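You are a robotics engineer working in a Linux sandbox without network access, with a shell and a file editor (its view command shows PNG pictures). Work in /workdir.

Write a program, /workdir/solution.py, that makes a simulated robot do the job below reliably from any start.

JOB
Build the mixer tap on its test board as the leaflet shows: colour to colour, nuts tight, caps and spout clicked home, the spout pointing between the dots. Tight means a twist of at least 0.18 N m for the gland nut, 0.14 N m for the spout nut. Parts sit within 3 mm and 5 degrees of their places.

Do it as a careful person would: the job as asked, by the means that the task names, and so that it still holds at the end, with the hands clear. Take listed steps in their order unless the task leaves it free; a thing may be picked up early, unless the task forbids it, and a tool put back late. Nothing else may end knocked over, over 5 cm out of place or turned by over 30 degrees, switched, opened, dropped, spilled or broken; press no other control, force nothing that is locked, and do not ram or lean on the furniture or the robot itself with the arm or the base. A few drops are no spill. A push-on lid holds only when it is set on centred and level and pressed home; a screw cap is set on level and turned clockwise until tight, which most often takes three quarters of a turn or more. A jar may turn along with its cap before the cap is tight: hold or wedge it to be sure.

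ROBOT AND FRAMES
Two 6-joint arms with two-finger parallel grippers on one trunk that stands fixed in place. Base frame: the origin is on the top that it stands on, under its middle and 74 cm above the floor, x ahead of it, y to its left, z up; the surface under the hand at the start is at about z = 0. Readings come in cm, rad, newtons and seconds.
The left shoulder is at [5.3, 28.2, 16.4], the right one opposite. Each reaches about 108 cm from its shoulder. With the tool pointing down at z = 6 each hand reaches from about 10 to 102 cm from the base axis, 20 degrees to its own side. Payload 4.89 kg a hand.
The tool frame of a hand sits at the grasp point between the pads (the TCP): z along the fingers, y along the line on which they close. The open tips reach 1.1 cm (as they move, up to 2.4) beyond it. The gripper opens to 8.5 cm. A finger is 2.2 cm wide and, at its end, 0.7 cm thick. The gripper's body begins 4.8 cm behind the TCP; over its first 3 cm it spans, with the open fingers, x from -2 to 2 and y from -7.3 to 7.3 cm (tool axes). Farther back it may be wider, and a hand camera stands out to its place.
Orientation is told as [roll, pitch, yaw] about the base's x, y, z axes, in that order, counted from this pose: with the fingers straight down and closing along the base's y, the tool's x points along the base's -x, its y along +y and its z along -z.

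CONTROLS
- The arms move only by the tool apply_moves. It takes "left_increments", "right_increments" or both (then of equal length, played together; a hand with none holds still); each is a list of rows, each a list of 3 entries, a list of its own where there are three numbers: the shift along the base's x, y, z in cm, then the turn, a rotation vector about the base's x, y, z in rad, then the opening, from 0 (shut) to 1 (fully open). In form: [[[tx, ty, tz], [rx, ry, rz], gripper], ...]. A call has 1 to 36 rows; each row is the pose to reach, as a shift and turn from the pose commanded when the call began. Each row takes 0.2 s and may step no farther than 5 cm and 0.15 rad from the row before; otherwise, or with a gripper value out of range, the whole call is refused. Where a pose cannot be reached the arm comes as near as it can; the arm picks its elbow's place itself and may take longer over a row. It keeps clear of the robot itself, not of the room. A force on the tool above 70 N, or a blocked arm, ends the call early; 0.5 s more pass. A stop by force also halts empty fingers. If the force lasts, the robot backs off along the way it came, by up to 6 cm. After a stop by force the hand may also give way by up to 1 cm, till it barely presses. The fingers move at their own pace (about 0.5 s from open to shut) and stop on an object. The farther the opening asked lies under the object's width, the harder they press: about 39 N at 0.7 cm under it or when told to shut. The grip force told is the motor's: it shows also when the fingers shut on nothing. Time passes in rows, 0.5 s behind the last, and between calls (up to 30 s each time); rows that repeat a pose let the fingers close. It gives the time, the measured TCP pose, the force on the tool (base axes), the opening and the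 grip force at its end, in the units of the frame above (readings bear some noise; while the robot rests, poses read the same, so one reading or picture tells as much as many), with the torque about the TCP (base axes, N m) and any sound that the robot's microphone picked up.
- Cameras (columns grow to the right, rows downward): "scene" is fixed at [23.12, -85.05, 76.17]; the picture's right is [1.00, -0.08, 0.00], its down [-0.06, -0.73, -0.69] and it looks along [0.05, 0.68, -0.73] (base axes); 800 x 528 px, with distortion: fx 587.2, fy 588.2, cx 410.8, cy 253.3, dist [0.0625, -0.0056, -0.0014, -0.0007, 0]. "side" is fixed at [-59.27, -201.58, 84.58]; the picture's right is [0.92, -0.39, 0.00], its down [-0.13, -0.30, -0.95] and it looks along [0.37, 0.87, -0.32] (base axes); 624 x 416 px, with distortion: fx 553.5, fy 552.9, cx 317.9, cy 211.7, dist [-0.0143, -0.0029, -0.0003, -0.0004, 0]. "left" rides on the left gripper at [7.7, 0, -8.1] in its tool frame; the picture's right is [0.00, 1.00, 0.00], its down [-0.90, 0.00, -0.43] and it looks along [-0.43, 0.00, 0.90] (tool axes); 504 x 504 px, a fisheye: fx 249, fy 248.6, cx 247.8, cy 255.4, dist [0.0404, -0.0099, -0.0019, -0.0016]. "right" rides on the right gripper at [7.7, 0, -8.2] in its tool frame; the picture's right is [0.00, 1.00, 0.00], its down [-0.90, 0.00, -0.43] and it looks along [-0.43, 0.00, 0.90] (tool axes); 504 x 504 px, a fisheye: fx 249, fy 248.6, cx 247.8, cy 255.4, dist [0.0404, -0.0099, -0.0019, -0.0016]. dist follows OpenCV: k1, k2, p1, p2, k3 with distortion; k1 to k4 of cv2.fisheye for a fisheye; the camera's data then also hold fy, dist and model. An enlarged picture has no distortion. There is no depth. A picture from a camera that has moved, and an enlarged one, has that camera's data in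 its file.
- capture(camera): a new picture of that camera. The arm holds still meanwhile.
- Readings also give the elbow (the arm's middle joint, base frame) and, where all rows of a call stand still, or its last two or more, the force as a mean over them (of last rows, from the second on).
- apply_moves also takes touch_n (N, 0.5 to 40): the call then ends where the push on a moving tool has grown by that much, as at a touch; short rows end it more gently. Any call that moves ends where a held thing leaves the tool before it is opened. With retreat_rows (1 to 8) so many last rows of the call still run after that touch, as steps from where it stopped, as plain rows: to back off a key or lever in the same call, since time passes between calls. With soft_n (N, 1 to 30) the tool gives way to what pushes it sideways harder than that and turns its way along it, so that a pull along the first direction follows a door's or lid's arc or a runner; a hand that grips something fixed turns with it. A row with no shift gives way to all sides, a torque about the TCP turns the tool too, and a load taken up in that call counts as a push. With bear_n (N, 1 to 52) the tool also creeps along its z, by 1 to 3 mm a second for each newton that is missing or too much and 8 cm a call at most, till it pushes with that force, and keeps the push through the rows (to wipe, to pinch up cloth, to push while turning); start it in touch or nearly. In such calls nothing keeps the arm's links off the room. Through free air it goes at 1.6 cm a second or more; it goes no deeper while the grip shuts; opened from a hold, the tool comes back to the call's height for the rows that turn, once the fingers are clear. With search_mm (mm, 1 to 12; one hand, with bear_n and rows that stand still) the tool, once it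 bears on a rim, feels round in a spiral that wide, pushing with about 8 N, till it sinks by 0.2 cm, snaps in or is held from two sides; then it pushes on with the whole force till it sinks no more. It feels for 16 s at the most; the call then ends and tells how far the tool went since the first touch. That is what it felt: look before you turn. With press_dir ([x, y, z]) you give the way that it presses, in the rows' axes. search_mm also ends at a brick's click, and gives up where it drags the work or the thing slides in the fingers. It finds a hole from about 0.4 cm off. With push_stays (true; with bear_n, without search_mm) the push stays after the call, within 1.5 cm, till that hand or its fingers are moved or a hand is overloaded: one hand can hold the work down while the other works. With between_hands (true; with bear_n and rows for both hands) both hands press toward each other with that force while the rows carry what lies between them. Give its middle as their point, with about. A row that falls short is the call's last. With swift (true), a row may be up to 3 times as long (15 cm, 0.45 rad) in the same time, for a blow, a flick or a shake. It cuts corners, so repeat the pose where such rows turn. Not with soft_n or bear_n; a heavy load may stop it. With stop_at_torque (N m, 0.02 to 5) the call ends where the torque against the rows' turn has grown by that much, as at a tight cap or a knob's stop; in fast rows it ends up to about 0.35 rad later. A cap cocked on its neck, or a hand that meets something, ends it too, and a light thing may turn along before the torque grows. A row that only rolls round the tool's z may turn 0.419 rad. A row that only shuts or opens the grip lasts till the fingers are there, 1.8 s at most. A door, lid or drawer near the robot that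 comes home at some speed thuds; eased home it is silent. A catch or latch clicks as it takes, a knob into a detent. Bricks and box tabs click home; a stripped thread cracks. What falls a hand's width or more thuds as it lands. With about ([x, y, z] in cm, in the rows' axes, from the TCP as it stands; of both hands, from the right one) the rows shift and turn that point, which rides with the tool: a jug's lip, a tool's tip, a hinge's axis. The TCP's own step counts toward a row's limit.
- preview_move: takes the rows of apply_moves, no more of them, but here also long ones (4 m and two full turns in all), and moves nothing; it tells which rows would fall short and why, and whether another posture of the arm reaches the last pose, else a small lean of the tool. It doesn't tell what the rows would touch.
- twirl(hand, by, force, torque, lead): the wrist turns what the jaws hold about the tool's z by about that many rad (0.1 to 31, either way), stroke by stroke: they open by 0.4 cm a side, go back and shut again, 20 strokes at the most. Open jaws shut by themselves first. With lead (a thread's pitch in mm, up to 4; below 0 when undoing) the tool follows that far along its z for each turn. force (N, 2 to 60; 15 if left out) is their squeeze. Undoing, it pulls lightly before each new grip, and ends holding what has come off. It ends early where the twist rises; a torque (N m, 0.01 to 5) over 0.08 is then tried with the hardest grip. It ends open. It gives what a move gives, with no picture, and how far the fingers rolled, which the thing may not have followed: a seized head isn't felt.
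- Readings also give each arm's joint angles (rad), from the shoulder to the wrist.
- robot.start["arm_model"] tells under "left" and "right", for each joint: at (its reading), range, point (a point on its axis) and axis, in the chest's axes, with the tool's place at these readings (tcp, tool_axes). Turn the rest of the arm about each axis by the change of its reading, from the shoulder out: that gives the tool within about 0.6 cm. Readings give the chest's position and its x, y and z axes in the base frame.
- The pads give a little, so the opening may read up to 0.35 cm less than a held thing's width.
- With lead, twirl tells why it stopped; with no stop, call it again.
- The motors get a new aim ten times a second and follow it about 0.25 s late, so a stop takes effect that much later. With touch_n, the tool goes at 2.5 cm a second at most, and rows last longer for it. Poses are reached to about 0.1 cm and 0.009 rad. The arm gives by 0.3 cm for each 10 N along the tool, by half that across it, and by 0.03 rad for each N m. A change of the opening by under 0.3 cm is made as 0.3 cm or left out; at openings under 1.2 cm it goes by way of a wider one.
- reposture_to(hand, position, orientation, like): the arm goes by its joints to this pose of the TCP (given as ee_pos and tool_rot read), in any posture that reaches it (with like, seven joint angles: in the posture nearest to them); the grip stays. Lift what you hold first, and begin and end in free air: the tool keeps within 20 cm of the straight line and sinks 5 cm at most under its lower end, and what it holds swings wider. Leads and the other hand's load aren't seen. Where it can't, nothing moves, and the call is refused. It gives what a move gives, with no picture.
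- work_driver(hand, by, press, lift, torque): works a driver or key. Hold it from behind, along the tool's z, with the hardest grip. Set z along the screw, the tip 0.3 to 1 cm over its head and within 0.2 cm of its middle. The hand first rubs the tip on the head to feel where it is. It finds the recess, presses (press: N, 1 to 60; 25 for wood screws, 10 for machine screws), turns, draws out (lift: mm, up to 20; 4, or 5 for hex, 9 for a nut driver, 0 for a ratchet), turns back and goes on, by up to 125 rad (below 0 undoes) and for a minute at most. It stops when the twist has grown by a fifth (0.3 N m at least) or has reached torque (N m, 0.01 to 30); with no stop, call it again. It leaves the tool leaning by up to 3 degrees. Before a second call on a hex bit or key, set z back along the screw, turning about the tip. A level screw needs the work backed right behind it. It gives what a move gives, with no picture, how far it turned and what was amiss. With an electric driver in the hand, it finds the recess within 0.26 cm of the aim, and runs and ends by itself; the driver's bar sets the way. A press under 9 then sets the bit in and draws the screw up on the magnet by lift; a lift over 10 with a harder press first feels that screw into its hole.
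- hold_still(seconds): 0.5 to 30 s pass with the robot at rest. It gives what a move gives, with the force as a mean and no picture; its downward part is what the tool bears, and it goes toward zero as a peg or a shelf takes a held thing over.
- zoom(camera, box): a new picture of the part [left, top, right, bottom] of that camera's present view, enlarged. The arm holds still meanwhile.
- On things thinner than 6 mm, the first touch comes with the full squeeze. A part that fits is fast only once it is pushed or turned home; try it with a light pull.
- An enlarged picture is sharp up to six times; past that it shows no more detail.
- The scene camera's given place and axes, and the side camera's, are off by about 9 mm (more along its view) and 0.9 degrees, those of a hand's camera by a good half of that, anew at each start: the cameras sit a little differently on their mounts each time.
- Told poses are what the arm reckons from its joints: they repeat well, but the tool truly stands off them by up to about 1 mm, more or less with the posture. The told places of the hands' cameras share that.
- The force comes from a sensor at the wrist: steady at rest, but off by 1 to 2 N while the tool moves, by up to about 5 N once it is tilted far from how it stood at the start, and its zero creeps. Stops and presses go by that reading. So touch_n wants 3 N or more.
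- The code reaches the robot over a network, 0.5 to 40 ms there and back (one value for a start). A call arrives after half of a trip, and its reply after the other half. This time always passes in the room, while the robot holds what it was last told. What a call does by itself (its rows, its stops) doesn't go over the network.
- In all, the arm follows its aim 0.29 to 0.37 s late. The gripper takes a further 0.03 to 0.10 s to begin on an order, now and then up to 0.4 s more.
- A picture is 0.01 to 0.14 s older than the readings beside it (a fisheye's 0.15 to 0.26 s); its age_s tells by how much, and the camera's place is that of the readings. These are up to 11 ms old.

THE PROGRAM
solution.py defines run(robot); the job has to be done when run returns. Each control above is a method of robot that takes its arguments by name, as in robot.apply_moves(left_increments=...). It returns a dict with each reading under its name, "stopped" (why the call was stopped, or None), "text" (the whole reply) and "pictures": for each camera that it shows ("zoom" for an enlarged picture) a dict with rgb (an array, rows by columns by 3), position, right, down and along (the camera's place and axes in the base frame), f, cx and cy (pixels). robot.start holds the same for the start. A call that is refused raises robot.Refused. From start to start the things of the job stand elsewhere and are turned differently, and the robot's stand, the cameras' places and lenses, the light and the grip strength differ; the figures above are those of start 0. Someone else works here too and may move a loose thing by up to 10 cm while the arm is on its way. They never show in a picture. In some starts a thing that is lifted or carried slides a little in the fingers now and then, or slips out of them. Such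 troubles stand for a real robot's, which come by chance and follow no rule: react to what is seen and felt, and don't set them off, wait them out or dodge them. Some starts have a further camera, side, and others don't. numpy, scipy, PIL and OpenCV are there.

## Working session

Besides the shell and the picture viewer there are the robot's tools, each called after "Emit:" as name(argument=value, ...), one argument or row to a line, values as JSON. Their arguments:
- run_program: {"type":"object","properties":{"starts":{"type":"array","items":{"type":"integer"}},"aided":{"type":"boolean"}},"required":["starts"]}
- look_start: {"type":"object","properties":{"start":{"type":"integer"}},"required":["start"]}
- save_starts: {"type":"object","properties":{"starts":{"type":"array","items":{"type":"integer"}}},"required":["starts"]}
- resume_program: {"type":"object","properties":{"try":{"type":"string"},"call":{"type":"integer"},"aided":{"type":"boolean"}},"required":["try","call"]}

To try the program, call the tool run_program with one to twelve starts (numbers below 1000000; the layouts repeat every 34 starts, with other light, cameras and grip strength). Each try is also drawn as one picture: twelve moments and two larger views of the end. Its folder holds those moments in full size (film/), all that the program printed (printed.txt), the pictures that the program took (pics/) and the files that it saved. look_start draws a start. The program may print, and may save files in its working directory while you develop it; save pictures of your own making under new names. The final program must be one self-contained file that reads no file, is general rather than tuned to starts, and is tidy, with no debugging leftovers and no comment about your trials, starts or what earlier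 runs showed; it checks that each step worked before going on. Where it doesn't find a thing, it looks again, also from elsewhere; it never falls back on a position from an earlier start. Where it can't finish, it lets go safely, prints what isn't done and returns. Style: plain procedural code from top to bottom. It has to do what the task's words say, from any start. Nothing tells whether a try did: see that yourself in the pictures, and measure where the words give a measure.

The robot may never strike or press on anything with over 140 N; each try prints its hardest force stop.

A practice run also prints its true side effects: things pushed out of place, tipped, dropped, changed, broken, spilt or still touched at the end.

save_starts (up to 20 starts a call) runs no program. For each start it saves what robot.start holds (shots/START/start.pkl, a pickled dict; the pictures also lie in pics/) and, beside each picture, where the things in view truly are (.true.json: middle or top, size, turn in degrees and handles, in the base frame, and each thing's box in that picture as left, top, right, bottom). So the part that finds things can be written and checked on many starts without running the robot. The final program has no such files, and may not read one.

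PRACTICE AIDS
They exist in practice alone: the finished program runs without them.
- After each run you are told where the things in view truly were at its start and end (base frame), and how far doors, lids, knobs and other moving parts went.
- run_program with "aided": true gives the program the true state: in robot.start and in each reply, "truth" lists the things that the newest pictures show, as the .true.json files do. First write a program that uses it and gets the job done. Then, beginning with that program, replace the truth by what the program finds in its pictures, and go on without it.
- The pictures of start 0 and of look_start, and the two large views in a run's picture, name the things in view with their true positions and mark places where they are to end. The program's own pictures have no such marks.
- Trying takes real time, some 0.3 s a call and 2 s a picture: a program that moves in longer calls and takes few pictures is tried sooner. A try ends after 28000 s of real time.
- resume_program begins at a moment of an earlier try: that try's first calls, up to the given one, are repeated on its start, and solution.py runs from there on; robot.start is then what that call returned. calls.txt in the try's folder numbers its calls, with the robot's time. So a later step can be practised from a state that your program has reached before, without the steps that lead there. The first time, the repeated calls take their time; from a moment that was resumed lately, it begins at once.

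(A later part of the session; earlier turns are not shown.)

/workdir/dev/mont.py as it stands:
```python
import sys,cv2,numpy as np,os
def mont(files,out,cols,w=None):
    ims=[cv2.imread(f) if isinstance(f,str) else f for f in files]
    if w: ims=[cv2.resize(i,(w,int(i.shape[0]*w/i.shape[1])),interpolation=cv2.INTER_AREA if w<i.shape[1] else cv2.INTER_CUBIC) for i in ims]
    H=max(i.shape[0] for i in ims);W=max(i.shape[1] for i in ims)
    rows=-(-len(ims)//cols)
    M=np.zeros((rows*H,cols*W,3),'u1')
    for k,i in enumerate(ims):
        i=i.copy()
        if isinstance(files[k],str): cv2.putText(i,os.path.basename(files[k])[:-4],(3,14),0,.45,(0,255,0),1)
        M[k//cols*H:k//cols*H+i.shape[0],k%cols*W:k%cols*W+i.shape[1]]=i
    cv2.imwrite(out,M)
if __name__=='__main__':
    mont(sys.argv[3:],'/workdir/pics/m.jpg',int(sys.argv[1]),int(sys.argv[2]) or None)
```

```bash
cd /workdir && cat src/f_survey.py src/g_pick.py
```

```text
# ---------------------------------------------------------------- surveying the table

STANDPOINTS = [(34, 1.27), (44, 0.17), (55, -0.51), (62, -1.09)]  # radius and azimuth of the arm
MORE_STANDPOINTS = [(28, 2.3), (50, 1.0), (58, 0.4), (28, 0.5), (60, -0.1), (32, -0.6), (74, -0.8), (48, -1.2)]


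def begin(robot):
    S.update(robot=robot, reading=robot.start, heard="", things=[], fixtures=[], board=None, leaflet=None)
    S.update({key: {} for key in ("aim", "mount", "fix", "lens", "gap", "jaws", "load", "held")})
    for hand in SIDE:
        shot = robot.start["pictures"][hand]
        S["aim"][hand] = told_pose(hand)
        S["mount"][hand] = chain(inverse(told_pose(hand)), told_camera(shot))
        S["fix"][hand] = np.zeros(3), EYE
        S["lens"][hand] = {key: shot[key] for key in ("f", "cx", "cy", "dist")}
        S["gap"][hand] = S["jaws"][hand] = finger_gap(hand)
        S["load"][hand], S["held"][hand] = np.zeros((0, 4)), None


def known(kind):
    return [thing for thing in S["things"] if thing["kind"] == kind]


def forget(thing):
    S["things"] = [other for other in S["things"] if other is not thing]


def find_spout(hand, stands):
    """Looks for the spout on each of the things that seem to be its stand."""
    for stand in stands:
        picture = look(hand, stand["pose"][0] + 12 * Z, 15)
        pose = spin_match(SHAPES["spout"], shifted(stand["pose"], 0.35 * Z), picture)
        pose, fit = slide_match(SHAPES["spout"], refine(SHAPES["spout"], pose, [picture], turns=(Z,))[0], picture, 0.6)
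        if fit > 0.33:
            S["things"] += [stand, {**stand, "kind": "spout", "shape": SHAPES["spout"], "pose": pose, "fit": fit}]
            return


def scan(hand):
    """Four pictures of the table round the point under the hand's camera."""
    eye = chain(S["aim"][hand], S["mount"][hand])[0]
    pictures = [look(hand, np.r_[eye[:2], 1] + S["aim"][hand][1] @ [x, y, 0], 14) for x in (-11, 11) for y in (-12, 12)]
    if not known("spout"):
        find_spout(hand, [stand for picture in pictures for stand in sightings(picture, ["stand"])])
    return pictures


def note_parts(pictures):
    add_things([thing for picture in pictures for thing in sightings(picture, list(RINGS)[2:])])


def calibrate(hand, union):
    """Finds how the hand's camera sits on its mount, from views of a union on all sides. Tells whether it did."""
    azimuth = polar(hand, (union[0], DOWN))[1]
    mark, pictures = union[0] + 3.9 * Z, []
    for yaw, offset in [(-2.2, (0, 0, -15)), (-2.2, (7.8, 0, -14)), (-0.75, (4, 5, -15)), (-0.75, (0, 0, -27)),
                        (0.75, (7.8, 0, -23)), (0.75, (4, -5, -15)), (2.2, (0, 0, -15)), (2.2, (7.8, 0, -14))]:
        axes = upright(azimuth + yaw)
        if travel(hand, eye_at(hand, mark + axes @ offset, axes)):
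            pictures.append(look(hand, mark, 3.8))

    def misses(guess, views):
        S["fix"][hand] = guess[:3], turn(guess[3:6])
        return np.r_[np.ravel([project(picture, np.r_[guess[6:], mark[2]]) - pixel for picture, pixel in views]),
                     guess[:3] / 2, guess[3:6] * 10]

    guess = np.r_[np.zeros(6), mark[:2]]
    for reach in (2.2, 0.3):
        views = []
        for picture in pictures:
            pose, fit = slide_match(SHAPES["union"], (np.r_[guess[6:], BOARD_TOP], EYE), picture, reach)
            if fit > 0.35:
                views.append((picture, project(picture, refine(SHAPES["union"], pose, [picture])[0][0] + 3.9 * Z)))
        if len(views) < 5:
            return False
        guess = least_squares(misses, guess, loss="soft_l1", args=(views,)).x
        spread = misses(guess, views).std()
    mounts = [chain(inverse(picture["tool"]), camera(picture)) for picture in pictures]
    S["mount"][hand] = np.mean([mount[0] for mount in mounts], 0), mounts[0][1]
    return spread < 3


def find_board(hand, rough):
    """Measures the board from above. Its frame has the middle of the tap as origin and the dots toward -x."""
    middle = chain(rough, (-SPAN * Y, EYE))[0]
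    picture = look_down_on(hand, middle + 3 * Z, 12, upright(polar(hand, (middle, DOWN))[1]))
    if picture is None:
        return
    pose = refine(SHAPES["board"], slide_match(SHAPES["board"], rough, picture, 2.0)[0], [picture], turns=(Z,))[0]
    dots = [colour_at(picture, pose, circle(0.5, 0) + dot) for dot in DOTS]
    red = (dots[0] == "red") + (dots[1] == "blue") - (dots[0] == "blue") - (dots[1] == "red")
    if red and slide_match(SHAPES["board"], pose, picture, 0.1)[1] > 0.45:
        S["board"], S["red side"] = chain(pose, (-SPAN * Y, EYE)), np.sign(red)
        S["fixtures"] += [solid(on_board(-0.5, 0, half[2])[0], half, pose[1])
                          for half in ((5.5, 12.5, BOARD_TOP / 2), (1.2, 14.8, 0.3))] + solids_of(SHAPES["board"][:2], pose)


def on_board(x, y, z, yaw=0.0):
    return chain(S["board"], (np.array([x, y, z]), turn(yaw * Z)))


def find_leaflet(hand):
    """Measures the leaflet that stands behind the board. It and all the room behind it are kept clear of."""
    for x, y, z in ((20, 0, 54), (14, 10 * SIDE[hand], 50), (10, 18 * SIDE[hand], 46)):
        eye = on_board(x, y, z)[0]
        if not travel(hand, eye_at(hand, eye, upright(-SIDE[hand] * 0.3))):
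            continue
        picture = look(hand, on_board(30, 0, 14)[0], 36)
        trials = [slide_match(SHAPES["leaflet"], on_board(24, side, 0, yaw), picture, 6)
                  for side in (-6, 6) for yaw in np.arange(-0.21, 0.22, 0.03)]
        pose = refine(SHAPES["leaflet"], max(trials, key=lambda trial: trial[1])[0], [picture], turns=(Z,))[0]
        if slide_match(SHAPES["leaflet"], pose, picture, 0.2)[1] > 0.4:
            S["leaflet"] = pose
            S["fixtures"] += [solid(pose[0] + pose[1] @ [7.4, 0, 13.3], (0.7, 21.5, 15.5), pose[1] @ turn(0.49 * Y)),
                              solid(pose[0] + 70 * X, (50, 200, 200))]
            return


def survey():
    """Finds the board, the leaflet and the parts, and calibrates both hands' cameras. Tells whether that worked."""
    for hand in SIDE:
        rise(hand, 38 - S["aim"][hand][0][2])
        set_jaws(hand, 4)
    for hand in SIDE:
        travel(hand, swung_to(hand, 38, polar(hand, S["aim"][hand])[1] * SIDE[hand]))
        if not known("spout"):
            scan(hand)
    for hand in SIDE:
        park(OTHER[hand])
        pictures = []
        for standpoints in (STANDPOINTS, MORE_STANDPOINTS):
            for standpoint in standpoints:
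                pictures += scan(hand) if travel(hand, swung_to(hand, *standpoint)) else []
            boards = [board for picture in pictures for board in sightings(picture, ["board"])]
            rough = max(boards, key=lambda board: board["proof"])["pose"] if boards else None
            if rough and calibrate(hand, shifted(rough, BOARD_TOP * Z)):
                if not S["board"]:
                    find_board(hand, rough)
                if S["board"]:
                    break
        else:
            return False
        if not S["leaflet"]:
            find_leaflet(hand)
        note_parts(pictures)
    return True


# ---------------------------------------------------------------- picking up

# width: between the shut jaws; tips: height of the finger tips over the foot; shut, open: the gaps asked for;
# aside: from the part's axis to the TCP along the jaws (the soft ring is taken by its wall)
Grip = namedtuple("Grip", "width tips shut open aside", defaults=[0.0])
GRIPS = {
    "wall rose": Grip(5.6, 0.15, 4.6, 6.8), "union seal": Grip(2.3, 0.12, 2.25, 3.5),
    "mixer body": Grip(3.8, 3.0, 2.8, 5.0), "cartridge": Grip(0.8, 4.55, 0.0, 2.0),
    "gland nut": Grip(3.75, 0.25, 2.7, 4.9), "spout bush": Grip(2.36, 1.9, 1.3, 3.5),
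    "spout ring": Grip(0.9, 0.35, 0.5, 1.47, 1.085), "spout nut": Grip(3.95, 0.5, 2.9, 5.1),
    "valve cover": Grip(4.55, 0.2, 3.5, 5.8), "cross lever": Grip(2.1, 0.3, 1.1, 3.3),
    "index cap": Grip(1.87, 0.25, 0.8, 3.1), "spout": Grip(1.85, 12.6, 0.0, 3.6),
}
LONG = {"mixer body": 9.4, "cross lever": 3.4, "spout": 12.0}  # how far the parts that aren't round reach out


def height_of(shape):
    return max(chain(piece["pose"], (z * Z, EYE))[0][2] + r * length(piece["pose"][1][:2, 2])
               for piece in shape for r, z in piece["profile"])


def radius_of(kind):
    return LONG.get(kind, SHAPES[kind][0]["profile"][:, 0].max())


def top_of(thing):
    return thing["pose"][0] + height_of(thing["shape"]) * thing["pose"][1][:, 2]


def focus_of(thing):
    """The middle and the half width of a close picture of the thing."""
    height = height_of(thing["shape"])
    return thing["pose"][0] + 0.65 * height * thing["pose"][1][:, 2], max(radius_of(thing["kind"]), 0.35 * height) + 1.5


def grasp_pose(thing, yaw, lean=0.0, offset=0.0, high=False):
    """The tool pose that takes a standing part, offset along the pads. A long part's own yaw is added."""
    grip = GRIPS[thing["kind"]]
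    yaw += heading(thing["pose"][1][:, 0]) if thing["kind"] in LONG else 0
    axes = upright(yaw) @ turn(lean * Y)
    tips = height_of(thing["shape"]) - 0.5 if high else grip.tips
    raised = 1.1 * abs(np.sin(lean)) + offset * np.sin(lean)
    return thing["pose"][0] + (tips + raised) * Z - axes @ [offset, grip.aside, tip_reach(grip.width)], axes


def hover_over(thing, grasp, extra=0.0):
    back = (height_of(thing["shape"]) - GRIPS[thing["kind"]].tips + 1.5) / -grasp[1][2, 2]
    return shifted(grasp, extra * Z - back * grasp[1][:, 2])


def grasp_options(hand, thing):
    """The ways (merit, hand, (yaw, lean, offset, high)) in which this hand has room to take the thing."""
    kind, options = thing["kind"], []
    solids = obstacles(hand, [thing])
    yaws = (0, PI) if kind in LONG else np.arange(32) * PI / 16
    most = {"spout": 0, "spout ring": 0.15}.get(kind, 0.7)
    manners = [(lean, offset, False) for lean in (0, 0.15, -0.15, 0.3, -0.3, 0.5, -0.5, 0.7, -0.7)
               for offset in (0, 0.6, -0.6)
               if 1.1 * abs(np.sin(lean)) + offset * np.sin(lean) < 0.4 and max(abs(lean), abs(offset)) <= most]
    for lean, offset, high in manners + [(0, 0, True)] * ("nut" in kind):
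        grasps = [grasp_pose(thing, yaw, lean, offset, high) for yaw in yaws]
        poses = grasps + [hover_over(thing, grasp, extra) for extra in (0, 5) for grasp in grasps]
        free = pose_clearance(hand, poses, GRIPS[kind].open, solids).reshape(3, -1).min(0)
        awkward = 1.5 * abs(lean) + 0.4 * abs(offset) + 0.3 * high
        options += [(min(room, 1.0) + 0.1 * room - 0.08 * abs(polar(hand, grasp)[5]) - awkward, hand, (yaw, lean, offset, high))
                    for yaw, grasp, room in zip(yaws, grasps, free) if room > 0.1]
        if not awkward and free.max() > 2.5:
            break
    return options


def measure(thing, pictures, reach, turns=()):
    """Where a thing is, from two pictures of it: (pose, fit)."""
    shape = thing["shape"]
    first, fit = slide_match(shape, thing["pose"], pictures[0], reach)
    ray = unit(focus_of(thing)[0] - camera(pictures[0])[0])
    sideways = unit(np.cross(ray, camera(pictures[1])[0] - camera(pictures[0])[0]))
    second, second_fit = slide_match(shape, first, pictures[1], 0.8, (ray, 0.15 * sideways))
    return refine(shape, second, pictures, EYE, turns + (Z,) * (thing["kind"] in LONG))[0], min(fit, second_fit)


def take_hold(hand, thing):
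    """Notes that the thing rides with the hand from now on."""
    thing["hold"] = chain(inverse(S["aim"][hand]), thing["pose"])
    S["held"][hand] = thing
    S["load"][hand] = balls_of(solids_of(thing["shape"], thing["hold"]))


def let_go(hand, thing):
    """Opens the jaws and lifts them clear of the thing."""
    thing["pose"] = chain(told_pose(hand), thing["hold"])
    set_jaws(hand, GRIPS[thing["kind"]].open)
    S["held"][hand], S["load"][hand] = None, np.zeros((0, 4))
    straight(hand, hover_over(thing, S["aim"][hand]), 0.7)


def hold_seen(hand, thing):
    """How the thing sits between the fingers, by a picture: (pose in the tool frame, fit)."""
    tool = S["aim"][hand]
    pose, shape = chain(tool, thing["hold"]), thing["shape"]
    if thing["kind"] == "spout":
        collar, pivot = pose[0] + 3 * pose[1][:, 2], pose[0] + 14.3 * pose[1][:, 2]
        picture = look(hand, collar, 4)
        seen, fit = slide_match(shape[:2], pose, picture, 2, tool[1].T)
        shift = refine(shape[:2], seen, [picture], tool[1].T[:2])[0][0] - pose[0]
        swing = turn(np.cross(unit(collar - pivot), unit(collar + shift - pivot)))
        return chain(inverse(tool), (pivot + swing @ (pose[0] - pivot), swing @ pose[1])), fit
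    picture = look(hand, *focus_of({**thing, "pose": pose}))
    pose, fit = slide_match(shape, pose, picture, 0.8, (tool[1][:, 0], 0.3 * tool[1][:, 1]))
    turns = (tool[1][:, 1],) + (pose[1][:, 2],) * (thing["kind"] in LONG)
    return chain(inverse(tool), refine(shape, pose, [picture], EYE, turns)[0]), fit


def pick(hand, thing, way):
    """Measures the thing closely, takes it and lifts it. Tells whether that worked."""
    kind, grip, floor = thing["kind"], GRIPS[thing["kind"]], thing["pose"][0][2]
    above = look_down_on(hand, *focus_of(thing), grasp_pose(thing, *way)[1])
    if above is None:
        return False
    pose, fit = slide_match(thing["shape"], thing["pose"], above, 1.5)
    if fit < 0.35:
        return False
    thing["pose"] = refine(thing["shape"], pose, [above], turns=(Z,) * (kind in LONG))[0]
    if not travel(hand, hover_over(thing, grasp_pose(thing, *way))):
        return False
    aslant = look(hand, *focus_of(thing))
    pose, fit = measure(thing, [above, aslant], 0.2, (thing["pose"][1][:, 1],) * (kind == "spout"))
    if fit < 0.3 or abs(pose[0][2] - floor) > (1.0 if kind == "spout" else 0.35):
        return False
    thing["pose"] = np.r_[pose[0][:2], floor], pose[1]
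    if kind == "mixer body" and band_votes(aslant, pose) + band_votes(above, pose) <= 0:
        thing["pose"] = chain(thing["pose"], HALF_TURN)
        return False
    grasp = grasp_pose(thing, *way)
    hover = hover_over(thing, grasp)
    straight(hand, hover)
    if not straight(hand, grasp, 0.4, touch_n=5):
        straight(hand, hover)
        return False
    set_jaws(hand, grip.shut)
    take_hold(hand, thing)
    thing["first seen"], fit = hold_seen(hand, thing)
    if abs(finger_gap(hand) - grip.width) > 0.3 or fit < 0.3:
        let_go(hand, thing)
        return False
    straight(hand, shifted(grasp, 4.5 * pose[1][:, 2]) if kind == "spout" else hover, 0.7)
    return True
```

```bash
cd /workdir && cat src/h_build.py dev/hook.py dev/y1.py dev/mk.py dev/show.py
```

```text
# ---------------------------------------------------------------- fitting a part

# over, base: the shape that marks the part's place, and the height of its foot; the rest are heights of the part's
# foot: entry where it meets the tap, caught where it can no longer fall off, seat where it ends.
# fingers, press: the gap and the force with which the finger tips press it home.
Place = namedtuple("Place", "over base entry caught seat fingers press")
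PLACES = {
    "wall rose": Place("union", BOARD_TOP, 6.4, 2.1, 1.8, 2.9, 15),
    "union seal": Place("union", BOARD_TOP, 6.4, 6.2, 5.0, 1.6, 25),
    "mixer body": Place("union", BOARD_TOP, 6.4, 3.9, 3.6, 1.4, 30),
    "cartridge": Place("end column", 3.6, 9.8, 9.58, 7.0, 0.0, 45),
    "gland nut": Place("end column", 3.6, 14.0, 9.9, 9.2, None, None),
    "spout bush": Place("middle column", 3.6, 9.8, 9.62, 7.4, 1.0, 45),
    "spout ring": Place("spout bush", 7.4, 10.6, 10.42, 9.8, 2.5, 15),
    "spout nut": Place("spout bush", 7.4, 10.6, 9.9, 9.2, None, None),
    "valve cover": Place("gland nut", 9.2, 14.0, 9.8, 9.5, 1.6, 15),
    "cross lever": Place("stem", 7.0, 14.0, 11.8, 11.5, 1.1, 15),
    "index cap": Place("stem", 7.0, 14.0, 13.75, 13.4, 0.0, 55),
    "spout": Place("spout nut", 9.2, 11.2, 8.6, 8.17, None, None),
}
# the leaflet's order: each part, its side (red 1, middle 0, blue -1) and, where it matters, its colour
STEPS = [
    ("wall rose", 1, None), ("wall rose", -1, None), ("union seal", 1, None), ("union seal", -1, None),
    ("mixer body", 0, None), ("cartridge", 1, "red"), ("cartridge", -1, "blue"),
    ("gland nut", 1, None), ("gland nut", -1, None), ("spout bush", 0, None), ("spout ring", 0, None),
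    ("spout nut", 0, None), ("valve cover", 1, None), ("valve cover", -1, None),
    ("cross lever", 1, None), ("cross lever", -1, None), ("index cap", 1, "red"), ("index cap", -1, "blue"),
    ("spout", 0, None),
]
PUSH_FITS = ("union seal", "cartridge", "spout bush")
CLICKING = ("index cap", "spout")
TWISTS = {"gland nut": 0.3, "spout nut": 0.25}  # N m, safely over what counts as tight


def planned_seat(kind, side):
    yaw = PI if kind == "spout" else -S["red side"] * PI / 2
    return on_board(0, side * S["red side"] * SPAN, PLACES[kind].seat, yaw)


def tool_for(seat, hold, height):
    """The tool pose that has the held part over its seat, with its foot at this height."""
    return chain((np.r_[seat[0][:2], height], seat[1]), inverse(hold))


def best_spin(hand, kind, seat, hold):
    """The turn of the part about its axis that leaves the hand most room at the seat; None if none does."""
    count = {"mixer body": 1, "spout": 1, "cross lever": 2}.get(kind, 24)
    spins = [(np.zeros(3), turn(2 * PI * k / count * Z)) for k in range(count)]
    tools = [tool_for(chain(seat, spin), hold, z) for z in (PLACES[kind].caught, PLACES[kind].entry + 2) for spin in spins]
    free = pose_clearance(hand, tools, GRIPS[kind].open, obstacles(hand, on_axis(seat))).reshape(2, -1).min(0)
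    merits = [min(room, 2) - 0.3 * abs(polar(hand, tool)[5]) - 9 * (room < 0.1) for room, tool in zip(free, tools)]
    return spins[np.argmax(merits)] if free.max() >= 0.1 else None


def on_axis(seat):
    """The body and the parts that are fitted on the same axis as this seat."""
    return [thing for thing in S["things"] if thing.get("fitted")
            and (thing["kind"] == "mixer body" or length((thing["pose"][0] - seat[0])[:2]) < 1)]


def ready(hand, gap):
    park(OTHER[hand])
    set_jaws(hand, gap)


def choose(things, seat):
    """The easiest of these things to fetch: (thing, hand, way to grasp it, spin at the seat), or None."""
    options, aims = [], dict(S["aim"])
    for hand in SIDE:
        S["aim"][OTHER[hand]] = swung_to(OTHER[hand], 40, 2.4)
        away = length(aims[hand][0] - seat[0]) > 20
        options += [(merit - 0.25 * away - 0.5 * thing.get("tried " + hand, 0) + min(thing["fit"], 0.7), thing, hand, way)
                    for thing in things for merit, _, way in grasp_options(hand, thing)]
        S["aim"].update(aims)
    for _, thing, hand, way in sorted(options, key=lambda option: -option[0])[:150]:
        grasp = grasp_pose(thing, *way)
        spin = best_spin(hand, thing["kind"], seat, chain(inverse(grasp), thing["pose"]))
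        if spin:
            park(OTHER[hand])
            if S["jaws"][hand] != GRIPS[thing["kind"]].open:
                set_jaws(hand, GRIPS[thing["kind"]].open)
            if way_to(hand, hover_over(thing, grasp), grasp):
                return thing, hand, way, spin
    return None


def measured_seat(hand, kind, seat, axes):
    """The seat as close pictures of the tap show it; None if they don't."""
    place, found = PLACES[kind], []
    for along in (SPAN, -SPAN) if kind == "mixer body" else (0,):
        mark = {"shape": SHAPES[place.over], "pose": (np.r_[seat[0][:2], place.base] + along * seat[1][:, 0], EYE)}
        picture = look_down_on(hand, top_of(mark), 2.7, axes)
        if picture is None:
            return None
        pose, fit = slide_match(mark["shape"], mark["pose"], picture, 0.5)
        if fit < 0.3:
            return None
        found.append(refine(mark["shape"], pose, [picture])[0][0])
    axes = turn(heading(found[0] - found[1]) * Z) if len(found) > 1 else seat[1]
    return np.r_[np.mean(found, 0)[:2], place.seat], axes


def still_held(hand, thing):
    """Checks by a picture that the thing is in the fingers, and notes it if it has slid there."""
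    seen, fit = hold_seen(hand, thing)
    if fit < 0.3 or abs(finger_gap(hand) - GRIPS[thing["kind"]].width) > 0.3:
        return False
    slide = chain(seen, inverse(thing["first seen"]))
    hold = chain(slide, thing["hold"])
    sight = unit(hold[0] - S["mount"][hand][0])
    if thing["kind"] == "spout":
        thing["hold"] = seen
    elif length(np.cross(hold[0] - thing["hold"][0], sight)) > 0.07 or length(rotvec(slide[1])) > 0.03:
        thing["hold"], thing["first seen"] = hold, seen
    return True


def set_on(hand, thing, seat):
    """Lowers the held part onto the tap, feeling round till it is caught there. Tells whether it is."""
    place = PLACES[thing["kind"]]
    lowest = 5.7 if thing["kind"] == "union seal" else place.seat - 0.3
    height = place.entry
    for offset in [np.zeros(3), *circle(0.12, 0)[::4], *circle(0.25, 0)[2::4]]:
        aim = shifted(seat, offset)
        straight(hand, tool_for(aim, thing["hold"], height + 0.3), 0.7)
        straight(hand, tool_for(aim, thing["hold"], lowest), 0.15, touch_n=4)
        height = chain(told_pose(hand), thing["hold"])[0][2]
        if height > place.caught:
            height = place.caught - 0.15 + push(hand, tool_for(aim, thing["hold"], place.caught - 0.15)[0][2], 10)
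        if height <= place.caught:
            return True
        straight(hand, tool_for(aim, thing["hold"], height + 0.3), 0.3)
    straight(hand, tool_for(seat, thing["hold"], place.entry + 1.5), 0.5)
    return False


def tighten(hand, thing, seat):
    """Screws the nut on till the twist has risen to what it needs. Tells whether it did."""
    if length(thing["hold"][0][:2]) > 0.15 or thing["hold"][1][2, 2] > -0.999:
        let_go(hand, thing)
        grasp = grasp_pose(thing, polar(hand, S["aim"][hand])[1])
        if not (travel(hand, hover_over(thing, grasp, 3)) and straight(hand, grasp, 0.4, touch_n=5)):
            return False
        set_jaws(hand, GRIPS[thing["kind"]].shut)
        take_hold(hand, thing)
    rise(hand, -0.1)
    tight = False
    for _ in range(3):
        stop = act("twirl", hand=hand, by=24, force=20, torque=TWISTS[thing["kind"]], lead=1.5)["stopped"]
        tight = "rose to the torque" in (stop or "")
        if tight:
            break
    S["aim"][hand], S["jaws"][hand] = told_pose(hand), finger_gap(hand)
    return tight


def press_home(hand, thing, seat):
    """Presses on the part with the finger tips. Tells whether they came down to where its top belongs."""
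    place = PLACES[thing["kind"]]
    top = np.r_[seat[0][:2], place.seat + height_of(thing["shape"]) + tip_reach(place.fingers)]
    pose = top, upright(heading(-S["aim"][hand][1][:, 0]))
    set_jaws(hand, place.fingers)
    if not travel(hand, shifted(pose, (place.entry - place.seat + 1.5) * Z)):
        return False
    hover = S["aim"][hand]
    straight(hand, pose, 0.2, touch_n=3)
    short = push(hand, top[2], place.press)
    straight(hand, hover, 1.0)
    return short < 0.2


def seated(hand, thing, seat):
    """Measures the fitted part from two sides and tells whether it is at its seat."""
    axes = upright(heading(-S["aim"][hand][1][:, 0]))
    expected = {**thing, "pose": seat}
    above = look_down_on(hand, *focus_of(expected), axes)
    if above is None or not travel(hand, shifted(S["aim"][hand], axes @ [5, 3, -1])):
        return False
    pose, fit = measure(expected, [above, look(hand, *focus_of(expected))], 0.4)
    turned_by = length(rotvec(pose[1] @ seat[1].T))
    return fit > 0.3 and length(pose[0] - seat[0]) < (0.8 if thing["kind"] == "spout" else 0.27) and turned_by < 0.07


def fit_part(hand, thing, seat):
    """Carries the held part to its seat, fixes it there and lets go. Tells whether it sits as it should."""
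    kind, place = thing["kind"], PLACES[thing["kind"]]
    travel(hand, tool_for(seat, thing["hold"], place.entry + 1.5))
    if not (still_held(hand, thing) and set_on(hand, thing, seat)):
        return False
    S["heard"], fixed = "", True
    if kind in TWISTS:
        fixed = tighten(hand, thing, seat)
    elif kind in PUSH_FITS[1:] + CLICKING:
        push(hand, tool_for(seat, thing["hold"], place.seat - 2 * (kind == "spout"))[0][2], 56 if kind == "spout" else 20)
    let_go(hand, thing)
    if kind in PUSH_FITS or (kind == "index cap" and "snap" not in S["heard"]):
        fixed = press_home(hand, thing, seat)
    if kind in CLICKING:
        fixed = "snap" in S["heard"]
    return fixed and (seated(hand, thing, seat) or bool(place.press and press_home(hand, thing, seat) and seated(hand, thing, seat)))


def do_step(kind, side, colour):
    planned = planned_seat(kind, side)
    for _ in range(4):
        things = [thing for thing in known(kind) if not thing.get("fitted") and colour in (None, thing["colour"])]
        choice = choose(things, planned)
        if choice is None:
            return False
        thing, hand, way, spin = choice
        hold = chain(inverse(grasp_pose(thing, *way)), thing["pose"])
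        axes = upright(heading(-tool_for(chain(planned, spin), hold, 0)[1][:, 0]))
        seat = measured_seat(hand, kind, planned, axes)
        if seat is None:
            return False
        if not pick(hand, thing, way):
            picture = look_down_on(hand, thing["pose"][0], 15, S["aim"][hand][1])
            if picture and slide_match(thing["shape"], thing["pose"], picture, 0.3)[1] < 0.4:
                forget(thing)
                note_parts([picture])
            continue
        if not fit_part(hand, thing, chain(seat, spin)):
            return False
        thing.update(pose=seat, fitted=True)
        return True
    return False



# ======== development hooks (not part of the final program)
import pickle,time,os,base64,zlib,traceback
np.set_printoptions(suppress=True,precision=2,linewidth=220,legacy='1.25')
DEV={'n':0,'pics':[],'t0':time.time(),'d':0}
def fmt(x):
    if isinstance(x,(float,np.floating)): return '%.2f'%x
    if isinstance(x,dict) and 'kind' in x: return brief(x)
    if isinstance(x,dict) and 'rgb' in x: return 'pic%d'%x['i']
    if isinstance(x,np.ndarray) and x.shape==(3,3):
        e=Rotation.from_matrix(x if x[2,2]>0 else x@DOWN).as_euler('ZYX',degrees=True); return ('' if x[2,2]>0 else 'd')+'<%.1f %.1f %.1f>'%tuple(e)
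    if isinstance(x,np.ndarray): return '['+' '.join('%.2f'%v for v in x.ravel())+']'
    if isinstance(x,(tuple,list)): return '('+' '.join(map(fmt,x))+')'
    return str(x)
def brief(t): return '%s%s(%.1f,%.1f%s%s %.2f)'%(t['colour'][0]+'.' if t.get('colour') in('red','blue') else '',t['kind'][0]+t['kind'].split()[-1][:4],*t['pose'][0][:2],' y%.0f'%np.degrees(heading(t['pose'][1][:,0])) if len(t['shape'])>1 else '',' tilt%.0f'%np.degrees(tilt(t['pose'])) if tilt(t['pose'])>.1 else '',t['fit'])
def note(*a):
    with open('log.txt','a') as f: print(f"[{DEV['n']} p{len(DEV['pics'])-1}]",*map(fmt,a),file=f)
_act=act
def act(control,**k):
    DEV['n']+=1
    r=_act(control,**k)
    if control=='preview_move' and 'short' in r['text']: note('  preview',len(list(k.values())[0]),r['text'].split('(',1)[-1][:70])
    if control not in('zoom','capture','preview_move'):
        h=k.get('hand') or ('left' if 'left_increments' in k else 'right')
        o={a:b for a,b in k.items() if 'increments' not in a and a!='hand'}
        ex={a:b for a,b in r.items() if not a.startswith(('left_','right_','chest','stopped in')) and a not in('text','pictures','time_s','truth') and 'joints allow' not in a and b is not None and 'mean' not in a}
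        if 'tr' in DEV: DEV['tr'].append('%.2f:%.0f'%(r[h+'_ee_pos'][2],r[h+'_ft_force'][2])+('(%.0f)'%np.hypot(*r[h+'_ft_force'][:2]) if np.hypot(*r[h+'_ft_force'][:2])>6 else ''))
        if 'stopped' in ex: ex['stopped']=ex['stopped'].split(': ',1)[-1].replace('the force on the tool changed by as much as was asked','touch').split('; the commanded')[0].replace('the twist at the wrist rose to the torque asked for','tight')
        odd=ex.get('stopped','touch') not in('touch','tight') or ex.get('heard','snap')!='snap' or any('reach' in a for a in ex)
        if ex or DEV.get('all'): note('!!' if odd else ' ',h[0],control[:5],np.array(r[h+'_ee_pos']),'F',np.array(r[h+'_ft_force']),'g',r[h+'_finger_gap'],str(ex)[:300])
    return r
_look=look
def look(*a,**k):
    p=_look(*a,**k); p['i']=len(DEV['pics']); p['call']=DEV['n']
    DEV['pics'].append({**{k:v for k,v in p.items() if k not in('rgb','edges')},'fits':[],'tag':DEV.get('tag','')})
    return p
_refine=refine
def refine(shape,pose,pictures,*a,**k):
    r=_refine(shape,pose,pictures,*a,**k)
    for p in pictures: DEV['pics'][p['i']]['fits'][:]=[(shape,r[0],r[1])]
    return r
_slide=slide_match
def slide_match(shape,pose,p,*a,**k):
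    r=_slide(shape,pose,p,*a,**k); DEV['pics'][p['i']]['fits'][:]=[(shape,r[0],r[1])]; DEV['fit']=r[1]; return r
def checkpoint(name):
    note('CHECKPOINT',name,'t=%.0f'%S['reading']['time_s'],'real=%.0f'%(time.time()-DEV['t0']),'cpu=%.0f'%time.process_time())
    DEV.setdefault('cp',{})[name]=(DEV['n'],zlib.compress(pickle.dumps({k:v for k,v in S.items() if k not in('robot','reading')})))
def dump():
    pickle.dump(dict(pics=DEV['pics'],mount=S.get('mount'),fix=S.get('fix'),cp=DEV.get('cp'),things=S.get('things')),open('log.pkl','wb'))
def restore(robot):
    S.update(pickle.loads(zlib.decompress(base64.b64decode(STATE[1]))),robot=robot,reading=robot.start); DEV['n']=STATE[0]
    if 'left_ee_pos' not in robot.start: act('hold_still',seconds=.5)
_push=push
def push(h,stop,limit):
    DEV['tr']=[]; r=_push(h,stop,limit); note(' push',stop,limit,'->',r,*DEV.pop('tr')); return r
def spy(name,extra=lambda *a,**k:()):
    if name not in globals(): return
    f=globals()[name]
    def g(*a,**k):
        r=f(*a,**k); note(('!! ' if r is False else '')+name,r,*extra(*a,**k)); return r
    globals()[name]=g
for n in 'choose measure set_on tighten press_home seated fit_part put_down'.split(): spy(n)
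spy('measured_seat',lambda *a:(DEV['fit'],))
spy('hold_seen',lambda h,t:('nominal',t['hold'],'g',finger_gap(h),S['reading'][h+'_grip_force']))
spy('pick',lambda *a:(DEV['fit'],))
spy('still_held',lambda h,t:(t['hold'],))
spy('calibrate',lambda h,u:(h,S['fix'][h]))
spy('find_leaflet',lambda h:(S['leaflet'],DEV['fit']))
spy('find_board',lambda *a:(S['board'],DEV['fit']))
_travel=travel
def travel(h,g):
    r=_travel(h,g)
    if not r: note('  no travel',h,g)
    return r
_add=add_things
def add_things(f):
    n=len(S['things']); _add(f); note('added',*sorted(S['things'][n:],key=lambda t:t['kind']))
def run(robot):
    try:
        if 'STATE' in globals(): restore(robot)
        else:
            begin(robot); assert survey(); note('survey',len(S['things']),*known('spout')); S['step']=0
        while S['step']<len(STEPS):
            st=STEPS[S['step']]; checkpoint(str(S['step'])); DEV['tag']=st[0]; note('STEP',S['step'],*st)
            if not do_step(*st): note('!! FAILED',*st); print('failed at',st); break
            S['step']+=1
        else: note('ALL DONE'); checkpoint('end')
    except Exception: note('!! CRASH',traceback.format_exc()[-700:])
    finally: dump()
# mk.py [run checkpoint] files...
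import sys,glob,pickle,base64
a=sys.argv[1:]; state=''
if a and not a[0].endswith('.py'):
    d=(glob.glob(f'/workdir/runs/{a[0]}') or glob.glob(f'/workdir/runs/{a[0]}*'))[0]; n,b=pickle.load(open(d+'/log.pkl','rb'))['cp'][a[1]]
    state=f'STATE=({n},{base64.b64encode(b)!r})\n'; print('resume',d.split('/')[-1],n); a=a[2:]
s=''.join(open(f).read() for f in sorted(glob.glob('/workdir/src/*.py'))).rstrip()+'\n'
if a: s+=open('/workdir/dev/hook.py').read()+state+''.join(open('/workdir/dev/'+f).read() for f in a)
compile(s,'s','exec'); open('/workdir/solution.py','w').write(s)
# show.py run cols width ids...   (id, a-b, suffix r = raw)
from lib import *
D=loadrun(sys.argv[1]); ims=[]
for a in sys.argv[4:]:
    raw=a.endswith('r'); a=a.rstrip('r'); r=[int(x) for x in a.split('-')]
    for i in range(r[0],min(r[-1]+1,len(D['pics']))):
        p=D['pics'][i]; f=p['fits'][-1:]
        ims.append(overlay(p,[] if raw else [x[:2] for x in f],f"{i} [{p['call']}] {p['tag']} "+(f'{f[0][2]:.2f}' if f else '')))
mont(ims,'/workdir/pics/m.jpg',int(sys.argv[2]),int(sys.argv[3]))
```

```bash
cd /workdir && cat dev/lib.py dev/layouts.py; ls runs | tail -5; cut -c1-260 runs/034*/log.txt | tail -60
```

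```text
import glob,sys,pickle,time,json
sys.path.insert(0,'/workdir/dev')
src=''.join(open(f).read() for f in sorted(glob.glob('/workdir/src/*.py')))
open('/tmp/sol_all.py','w').write(src)
exec(compile(src,'/tmp/sol_all.py','exec'))
np.set_printoptions(suppress=True,precision=3,linewidth=200)
from mont import mont
def overlay(pic,items,text='',k=1):
    im=cv2.resize(pic['rgb'][...,::-1],None,fx=k,fy=k,interpolation=cv2.INTER_CUBIC)
    for shape,pose in items:
        P,T=outline(shape,pose,pic,.12)
        if len(P):
            for u in drawn(pic,pose,P,T)[0]: cv2.circle(im,tuple(((u+.5)*k-.5).round().astype(int).tolist()),1 if k>1 else 0,(255,0,255),-1)
    cv2.putText(im,text,(4,20),0,.6,(0,255,0),2)
    return im
def rundir(run):
    return sorted(glob.glob('/workdir/runs/*'))[-1] if run=='last' else (glob.glob(f'/workdir/runs/{run}') or glob.glob(f'/workdir/runs/{run}*'))[0]
def loadrun(run):
    d=rundir(run); D=pickle.load(open(d+'/log.pkl','rb'))
    F=sorted([f for f in glob.glob(d+'/pics/*_zoom.png') if '/000_' not in f],key=lambda f:int(f.split('/')[-1].split('_')[0]))
    F=F[-len(D['pics']):]
    for p,f in zip(D['pics'],F): p['rgb']=cv2.imread(f)[...,::-1].copy(); p['edges']={}
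    S['mount']=D['mount']; S['fix']=D.get('fix')
    return D
def loadstate(run,name):
    import zlib
    S.update(pickle.loads(zlib.decompress(pickle.load(open(rundir(run)+'/log.pkl','rb'))['cp'][name][1])))
def parked(h,az=2.4):
    p=arm_points(h,np.array([[44,az*SIDE[h],44,0,0,0]])); return p[3][0],p[4][0]
def profile(V,c,rs,zs,n=12,z0=0):
    from scipy.ndimage import maximum_filter
    a=np.linspace(0,2*PI,72,endpoint=False); R,Zz,A=np.meshgrid(rs,zs,a,indexing='ij'); out=[]
    for p in V:
        uv=project(p,np.stack([c[0]+R*np.cos(A),c[1]+R*np.sin(A),Zz+z0],-1)); t=unit(np.roll(uv,1,2)-np.roll(uv,-1,2))
        f=sample(edge_field(p['rgb'],1.),uv.reshape(-1,72,2)).reshape(*R.shape,3)
        out.append(np.maximum((-f[...,0]*(t[...,0]**2-t[...,1]**2)-f[...,1]*2*t[...,0]*t[...,1])/(f[...,2]+60),0).mean(-1))
    m=np.mean(out,0); pk=sorted(np.argwhere(m==maximum_filter(m,5)),key=lambda k:-m[tuple(k)])[:n]
    return ' '.join(f'(r{rs[i]:.2f} z{zs[j]:.2f} {m[i,j]:.2f})' for i,j in pk)
import json,glob,numpy as np,cv2,pickle
def truth(s):
    seen={}
    for f in glob.glob(f'/workdir/shots/{s}/pics/*.true.json'):
        for t in json.load(open(f))['things']:
            seen[(t['name'],tuple(t['centre']))]=t
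    return list(seen.values())
if __name__=='__main__':
  tiles=[]
  for s in range(36):
    d=pickle.load(open(f'/workdir/shots/{s}/start.pkl','rb'))
    p=d['pictures']['scene']
    k=3
    X,Y=np.meshgrid(90-np.arange(110*k)/k,90-np.arange(180*k)/k,indexing='ij')
    P=np.stack([X,Y,0*X],-1)-p['position']
    c=P@np.array([p['right'],p['down'],p['along']]).T
    x,y=c[...,0]/c[...,2],c[...,1]/c[...,2]; r2=x*x+y*y; D=p['dist']; g=1+D[0]*r2+D[1]*r2*r2
    im=cv2.remap(p['rgb'],(x*g*p['f']+p['cx']).astype('f4'),(y*g*p['fy']+p['cy']).astype('f4'),1)[...,::-1].copy()
    for t in truth(s):
        u=(int((90-t['centre'][1])*k),int((90-t['centre'][0])*k))
        cv2.circle(im,u,int(t['size'][0]/2*k)+2,(255,0,255),1)
        cv2.putText(im,''.join(w[0] for w in t['name'].split()),(u[0]+6,u[1]),0,.35,(0,255,255))
    for y in(42,-42): cv2.circle(im,(int((90-y)*k),84*k),24,(255,255,255),1)
    cv2.putText(im,str(s),(5,20),0,.7,(0,255,0),2)
    tiles.append(im)
  for j in range(3):
    cv2.imwrite(f'/workdir/pics/lay{j}.jpg',np.vstack([np.hstack(tiles[j*12+i*3:j*12+i*3+3]) for i in range(4)]))
031_start0
032_start0
033_start26
033_start3
034_start3
[157 p61] fit_part True
[157 p61] CHECKPOINT 1 t=245 real=182 cpu=30
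[157 p61] STEP 1 wall rose -1 None
[158 p61] choose (wrose(14.1,3.4 0.84) right (2.75 0 0 False) ([0.00 0.00 0.00] <-15.0 0.0 0.0>))
[161 p62] measured_seat ([31.48 7.52 1.80] <-89.9 0.0 0.0>) 0.68
[167 p64] measure (([14.18 3.48 0.04] <0.0 0.0 0.0>) 0.01)
[167 p64] !! pick False 0.01
[170 p65] added wrose(13.4,-4.1 0.86)
[171 p65] choose (wrose(13.4,-4.1 0.86) right (1.77 -0.15 0 False) ([0.00 0.00 0.00] <45.0 0.0 0.0>))
[174 p66] measured_seat ([31.51 7.52 1.80] <-89.9 0.0 0.0>) 0.66
[180 p68] measure (([13.37 -4.13 0.06] <0.0 0.0 0.0>) 0.79)
[184 p69] hold_seen (([0.05 -0.00 2.24] d<101.1 -1.7 8.4>) 0.71) nominal ([0.05 0.00 2.31] d<101.1 -1.7 8.4>) g 5.45 38.70
[185 p69] pick True 0.71
[188 p70] hold_seen (([0.03 -0.03 2.34] d<101.1 -1.7 8.7>) 0.67) nominal ([0.05 0.00 2.31] d<101.1 -1.7 8.4>) g 5.45 39.20
[188 p70] still_held True ([0.05 0.00 2.31] d<101.1 -1.7 8.4>)
[191 p70]   r apply [31.39 7.26 4.13] F [0.90 0.70 0.60] g 5.45 {'stopped': 'touch'}
[191 p70] set_on True
[199 p72] measure (([31.57 7.54 1.81] <-44.9 0.0 0.0>) 0.48)
[199 p72] seated True
[199 p72] fit_part True
[199 p72] CHECKPOINT 2 t=309 real=227 cpu=32
[199 p72] STEP 2 union seal 1 None
[201 p72] choose (useal(45.8,-17.6 0.79) right (0.20 0 0 False) ([0.00 0.00 0.00] <135.0 0.0 0.0>))
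[204 p73] measured_seat ([31.51 22.51 5.00] <-89.9 0.0 0.0>) 0.67
[211 p75] measure (([45.76 -17.56 0.05] <0.0 0.0 0.0>) 0.53)
[215 p76] hold_seen (([-0.03 0.02 2.52] d<11.3 -0.2 -0.0>) 0.40) nominal ([0.00 0.00 2.52] d<11.2 0.0 0.0>) g 2.28 1.40
[216 p76] pick True 0.40
[220 p77] hold_seen (([-0.06 0.02 2.92] d<11.3 -0.1 -0.0>) 0.38) nominal ([0.00 0.00 2.52] d<11.2 0.0 0.0>) g 2.28 1.60
[220 p77] still_held True ([-0.02 -0.00 2.91] d<11.3 0.1 0.0>)
[222 p77]   r apply [31.48 22.50 8.92] F [0.30 -0.30 -1.20] g 2.28 {'stopped': 'touch'}
[222 p77] set_on True
[228 p77]   r apply [31.56 22.58 9.36] F [0.40 -0.60 1.20] g 1.56 {'stopped': 'touch'}
[238 p77]  push 8.22 25 -> -0.02 9.36:5 9.18:6 9.17:11 9.02:14 8.91:16 8.58:16 8.38:16 8.20:19 8.20:24 8.22:3
[239 p77] press_home True
[245 p79] measure (([31.52 22.57 5.07] <45.1 0.0 0.0>) 0.64)
[245 p79] seated True
[245 p79] fit_part True
[245 p79] CHECKPOINT 3 t=373 real=274 cpu=34
[245 p79] STEP 3 union seal -1 None
[247 p79] choose (useal(22.0,0.0 0.81) right (0.98 0 0 False) ([0.00 0.00 0.00] <90.0 0.0 0.0>))
[250 p80] measured_seat ([31.49 7.52 5.00] <-89.9 0.0 0.0>) 0.65
[256 p82] measure (([22.11 0.14 0.02] <0.0 0.0 0.0>) 0.60)
[260 p83] hold_seen (([0.04 0.12 2.48] d<56.3 -0.2 -0.3>) 0.32) nominal ([0.00 0.00 2.52] d<56.2 0.0 0.0>) g 2.12 2.40
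[261 p83] pick True 0.32
[264 p84] hold_seen (([-0.03 -0.03 2.59] d<56.3 -0.5 -0.8>) 0.33) nominal ([0.00 0.00 2.52] d<56.2 0.0 0.0>) g 2.12 2.70
[264 p84] still_held True ([-0.07 -0.15 2.62] d<56.3 -0.3 -0.5>)
[266 p84]   r apply [31.38 7.54 8.62] F [1.00 -0.40 0.70] g 2.37 {'stopped': 'touch'}
[266 p84] set_on True
[272 p84]   r apply [31.47 7.53 9.19] F [0.30 0.20 1.00] g 1.61 {'stopped': 'touch'}
[281 p84]  push 8.22 25 -> 0.14 9.12:4 8.99:8 8.82:9 8.51:7 8.49:12 8.42:17 8.37:21 8.36:27 8.43:2
[282 p84] press_home True
[288 p86] measure (([31.50 7.49 5.28] <0.1 0.0 0.0>) 0.21)
[288 p86] !! seated False
[292 p86]   r apply [31.51 7.53 8.64] F [1.00 0.40 0.90] g 1.56 {'stopped': 'touch'}
[299 p86]  push 8.22 25 -> 0.09 8.61:5 8.56:10 8.49:14 8.44:19 8.34:22 8.31:28 8.32:2(6)
[300 p86] press_home True
[306 p88] measure (([31.49 7.47 5.29] <0.1 0.0 0.0>) 0.21)
[306 p88] !! seated False
[306 p88] !! fit_part False
[306 p88] !! FAILED union seal -1 None
```

View /workdir/start0/pics/000_scene.png

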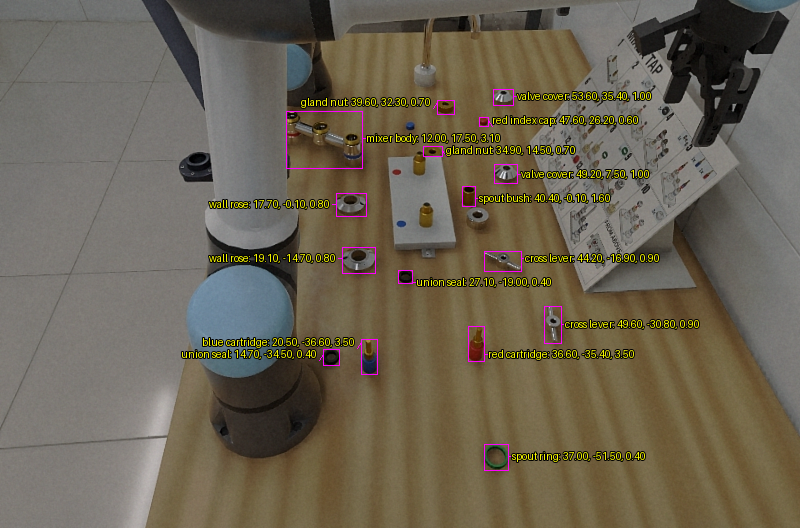

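```bash
cd /workdir/dev && python show.py 034 4 320 76 77 83 84 76r 83r 85r 86r; tail -20 ../runs/034*/printed.txt; ls ../runs/034*
```

```text
failed at ('union seal', -1, None)
calls.txt
film
film.png
log.pkl
log.txt
pics
printed.txt
solution.py
```

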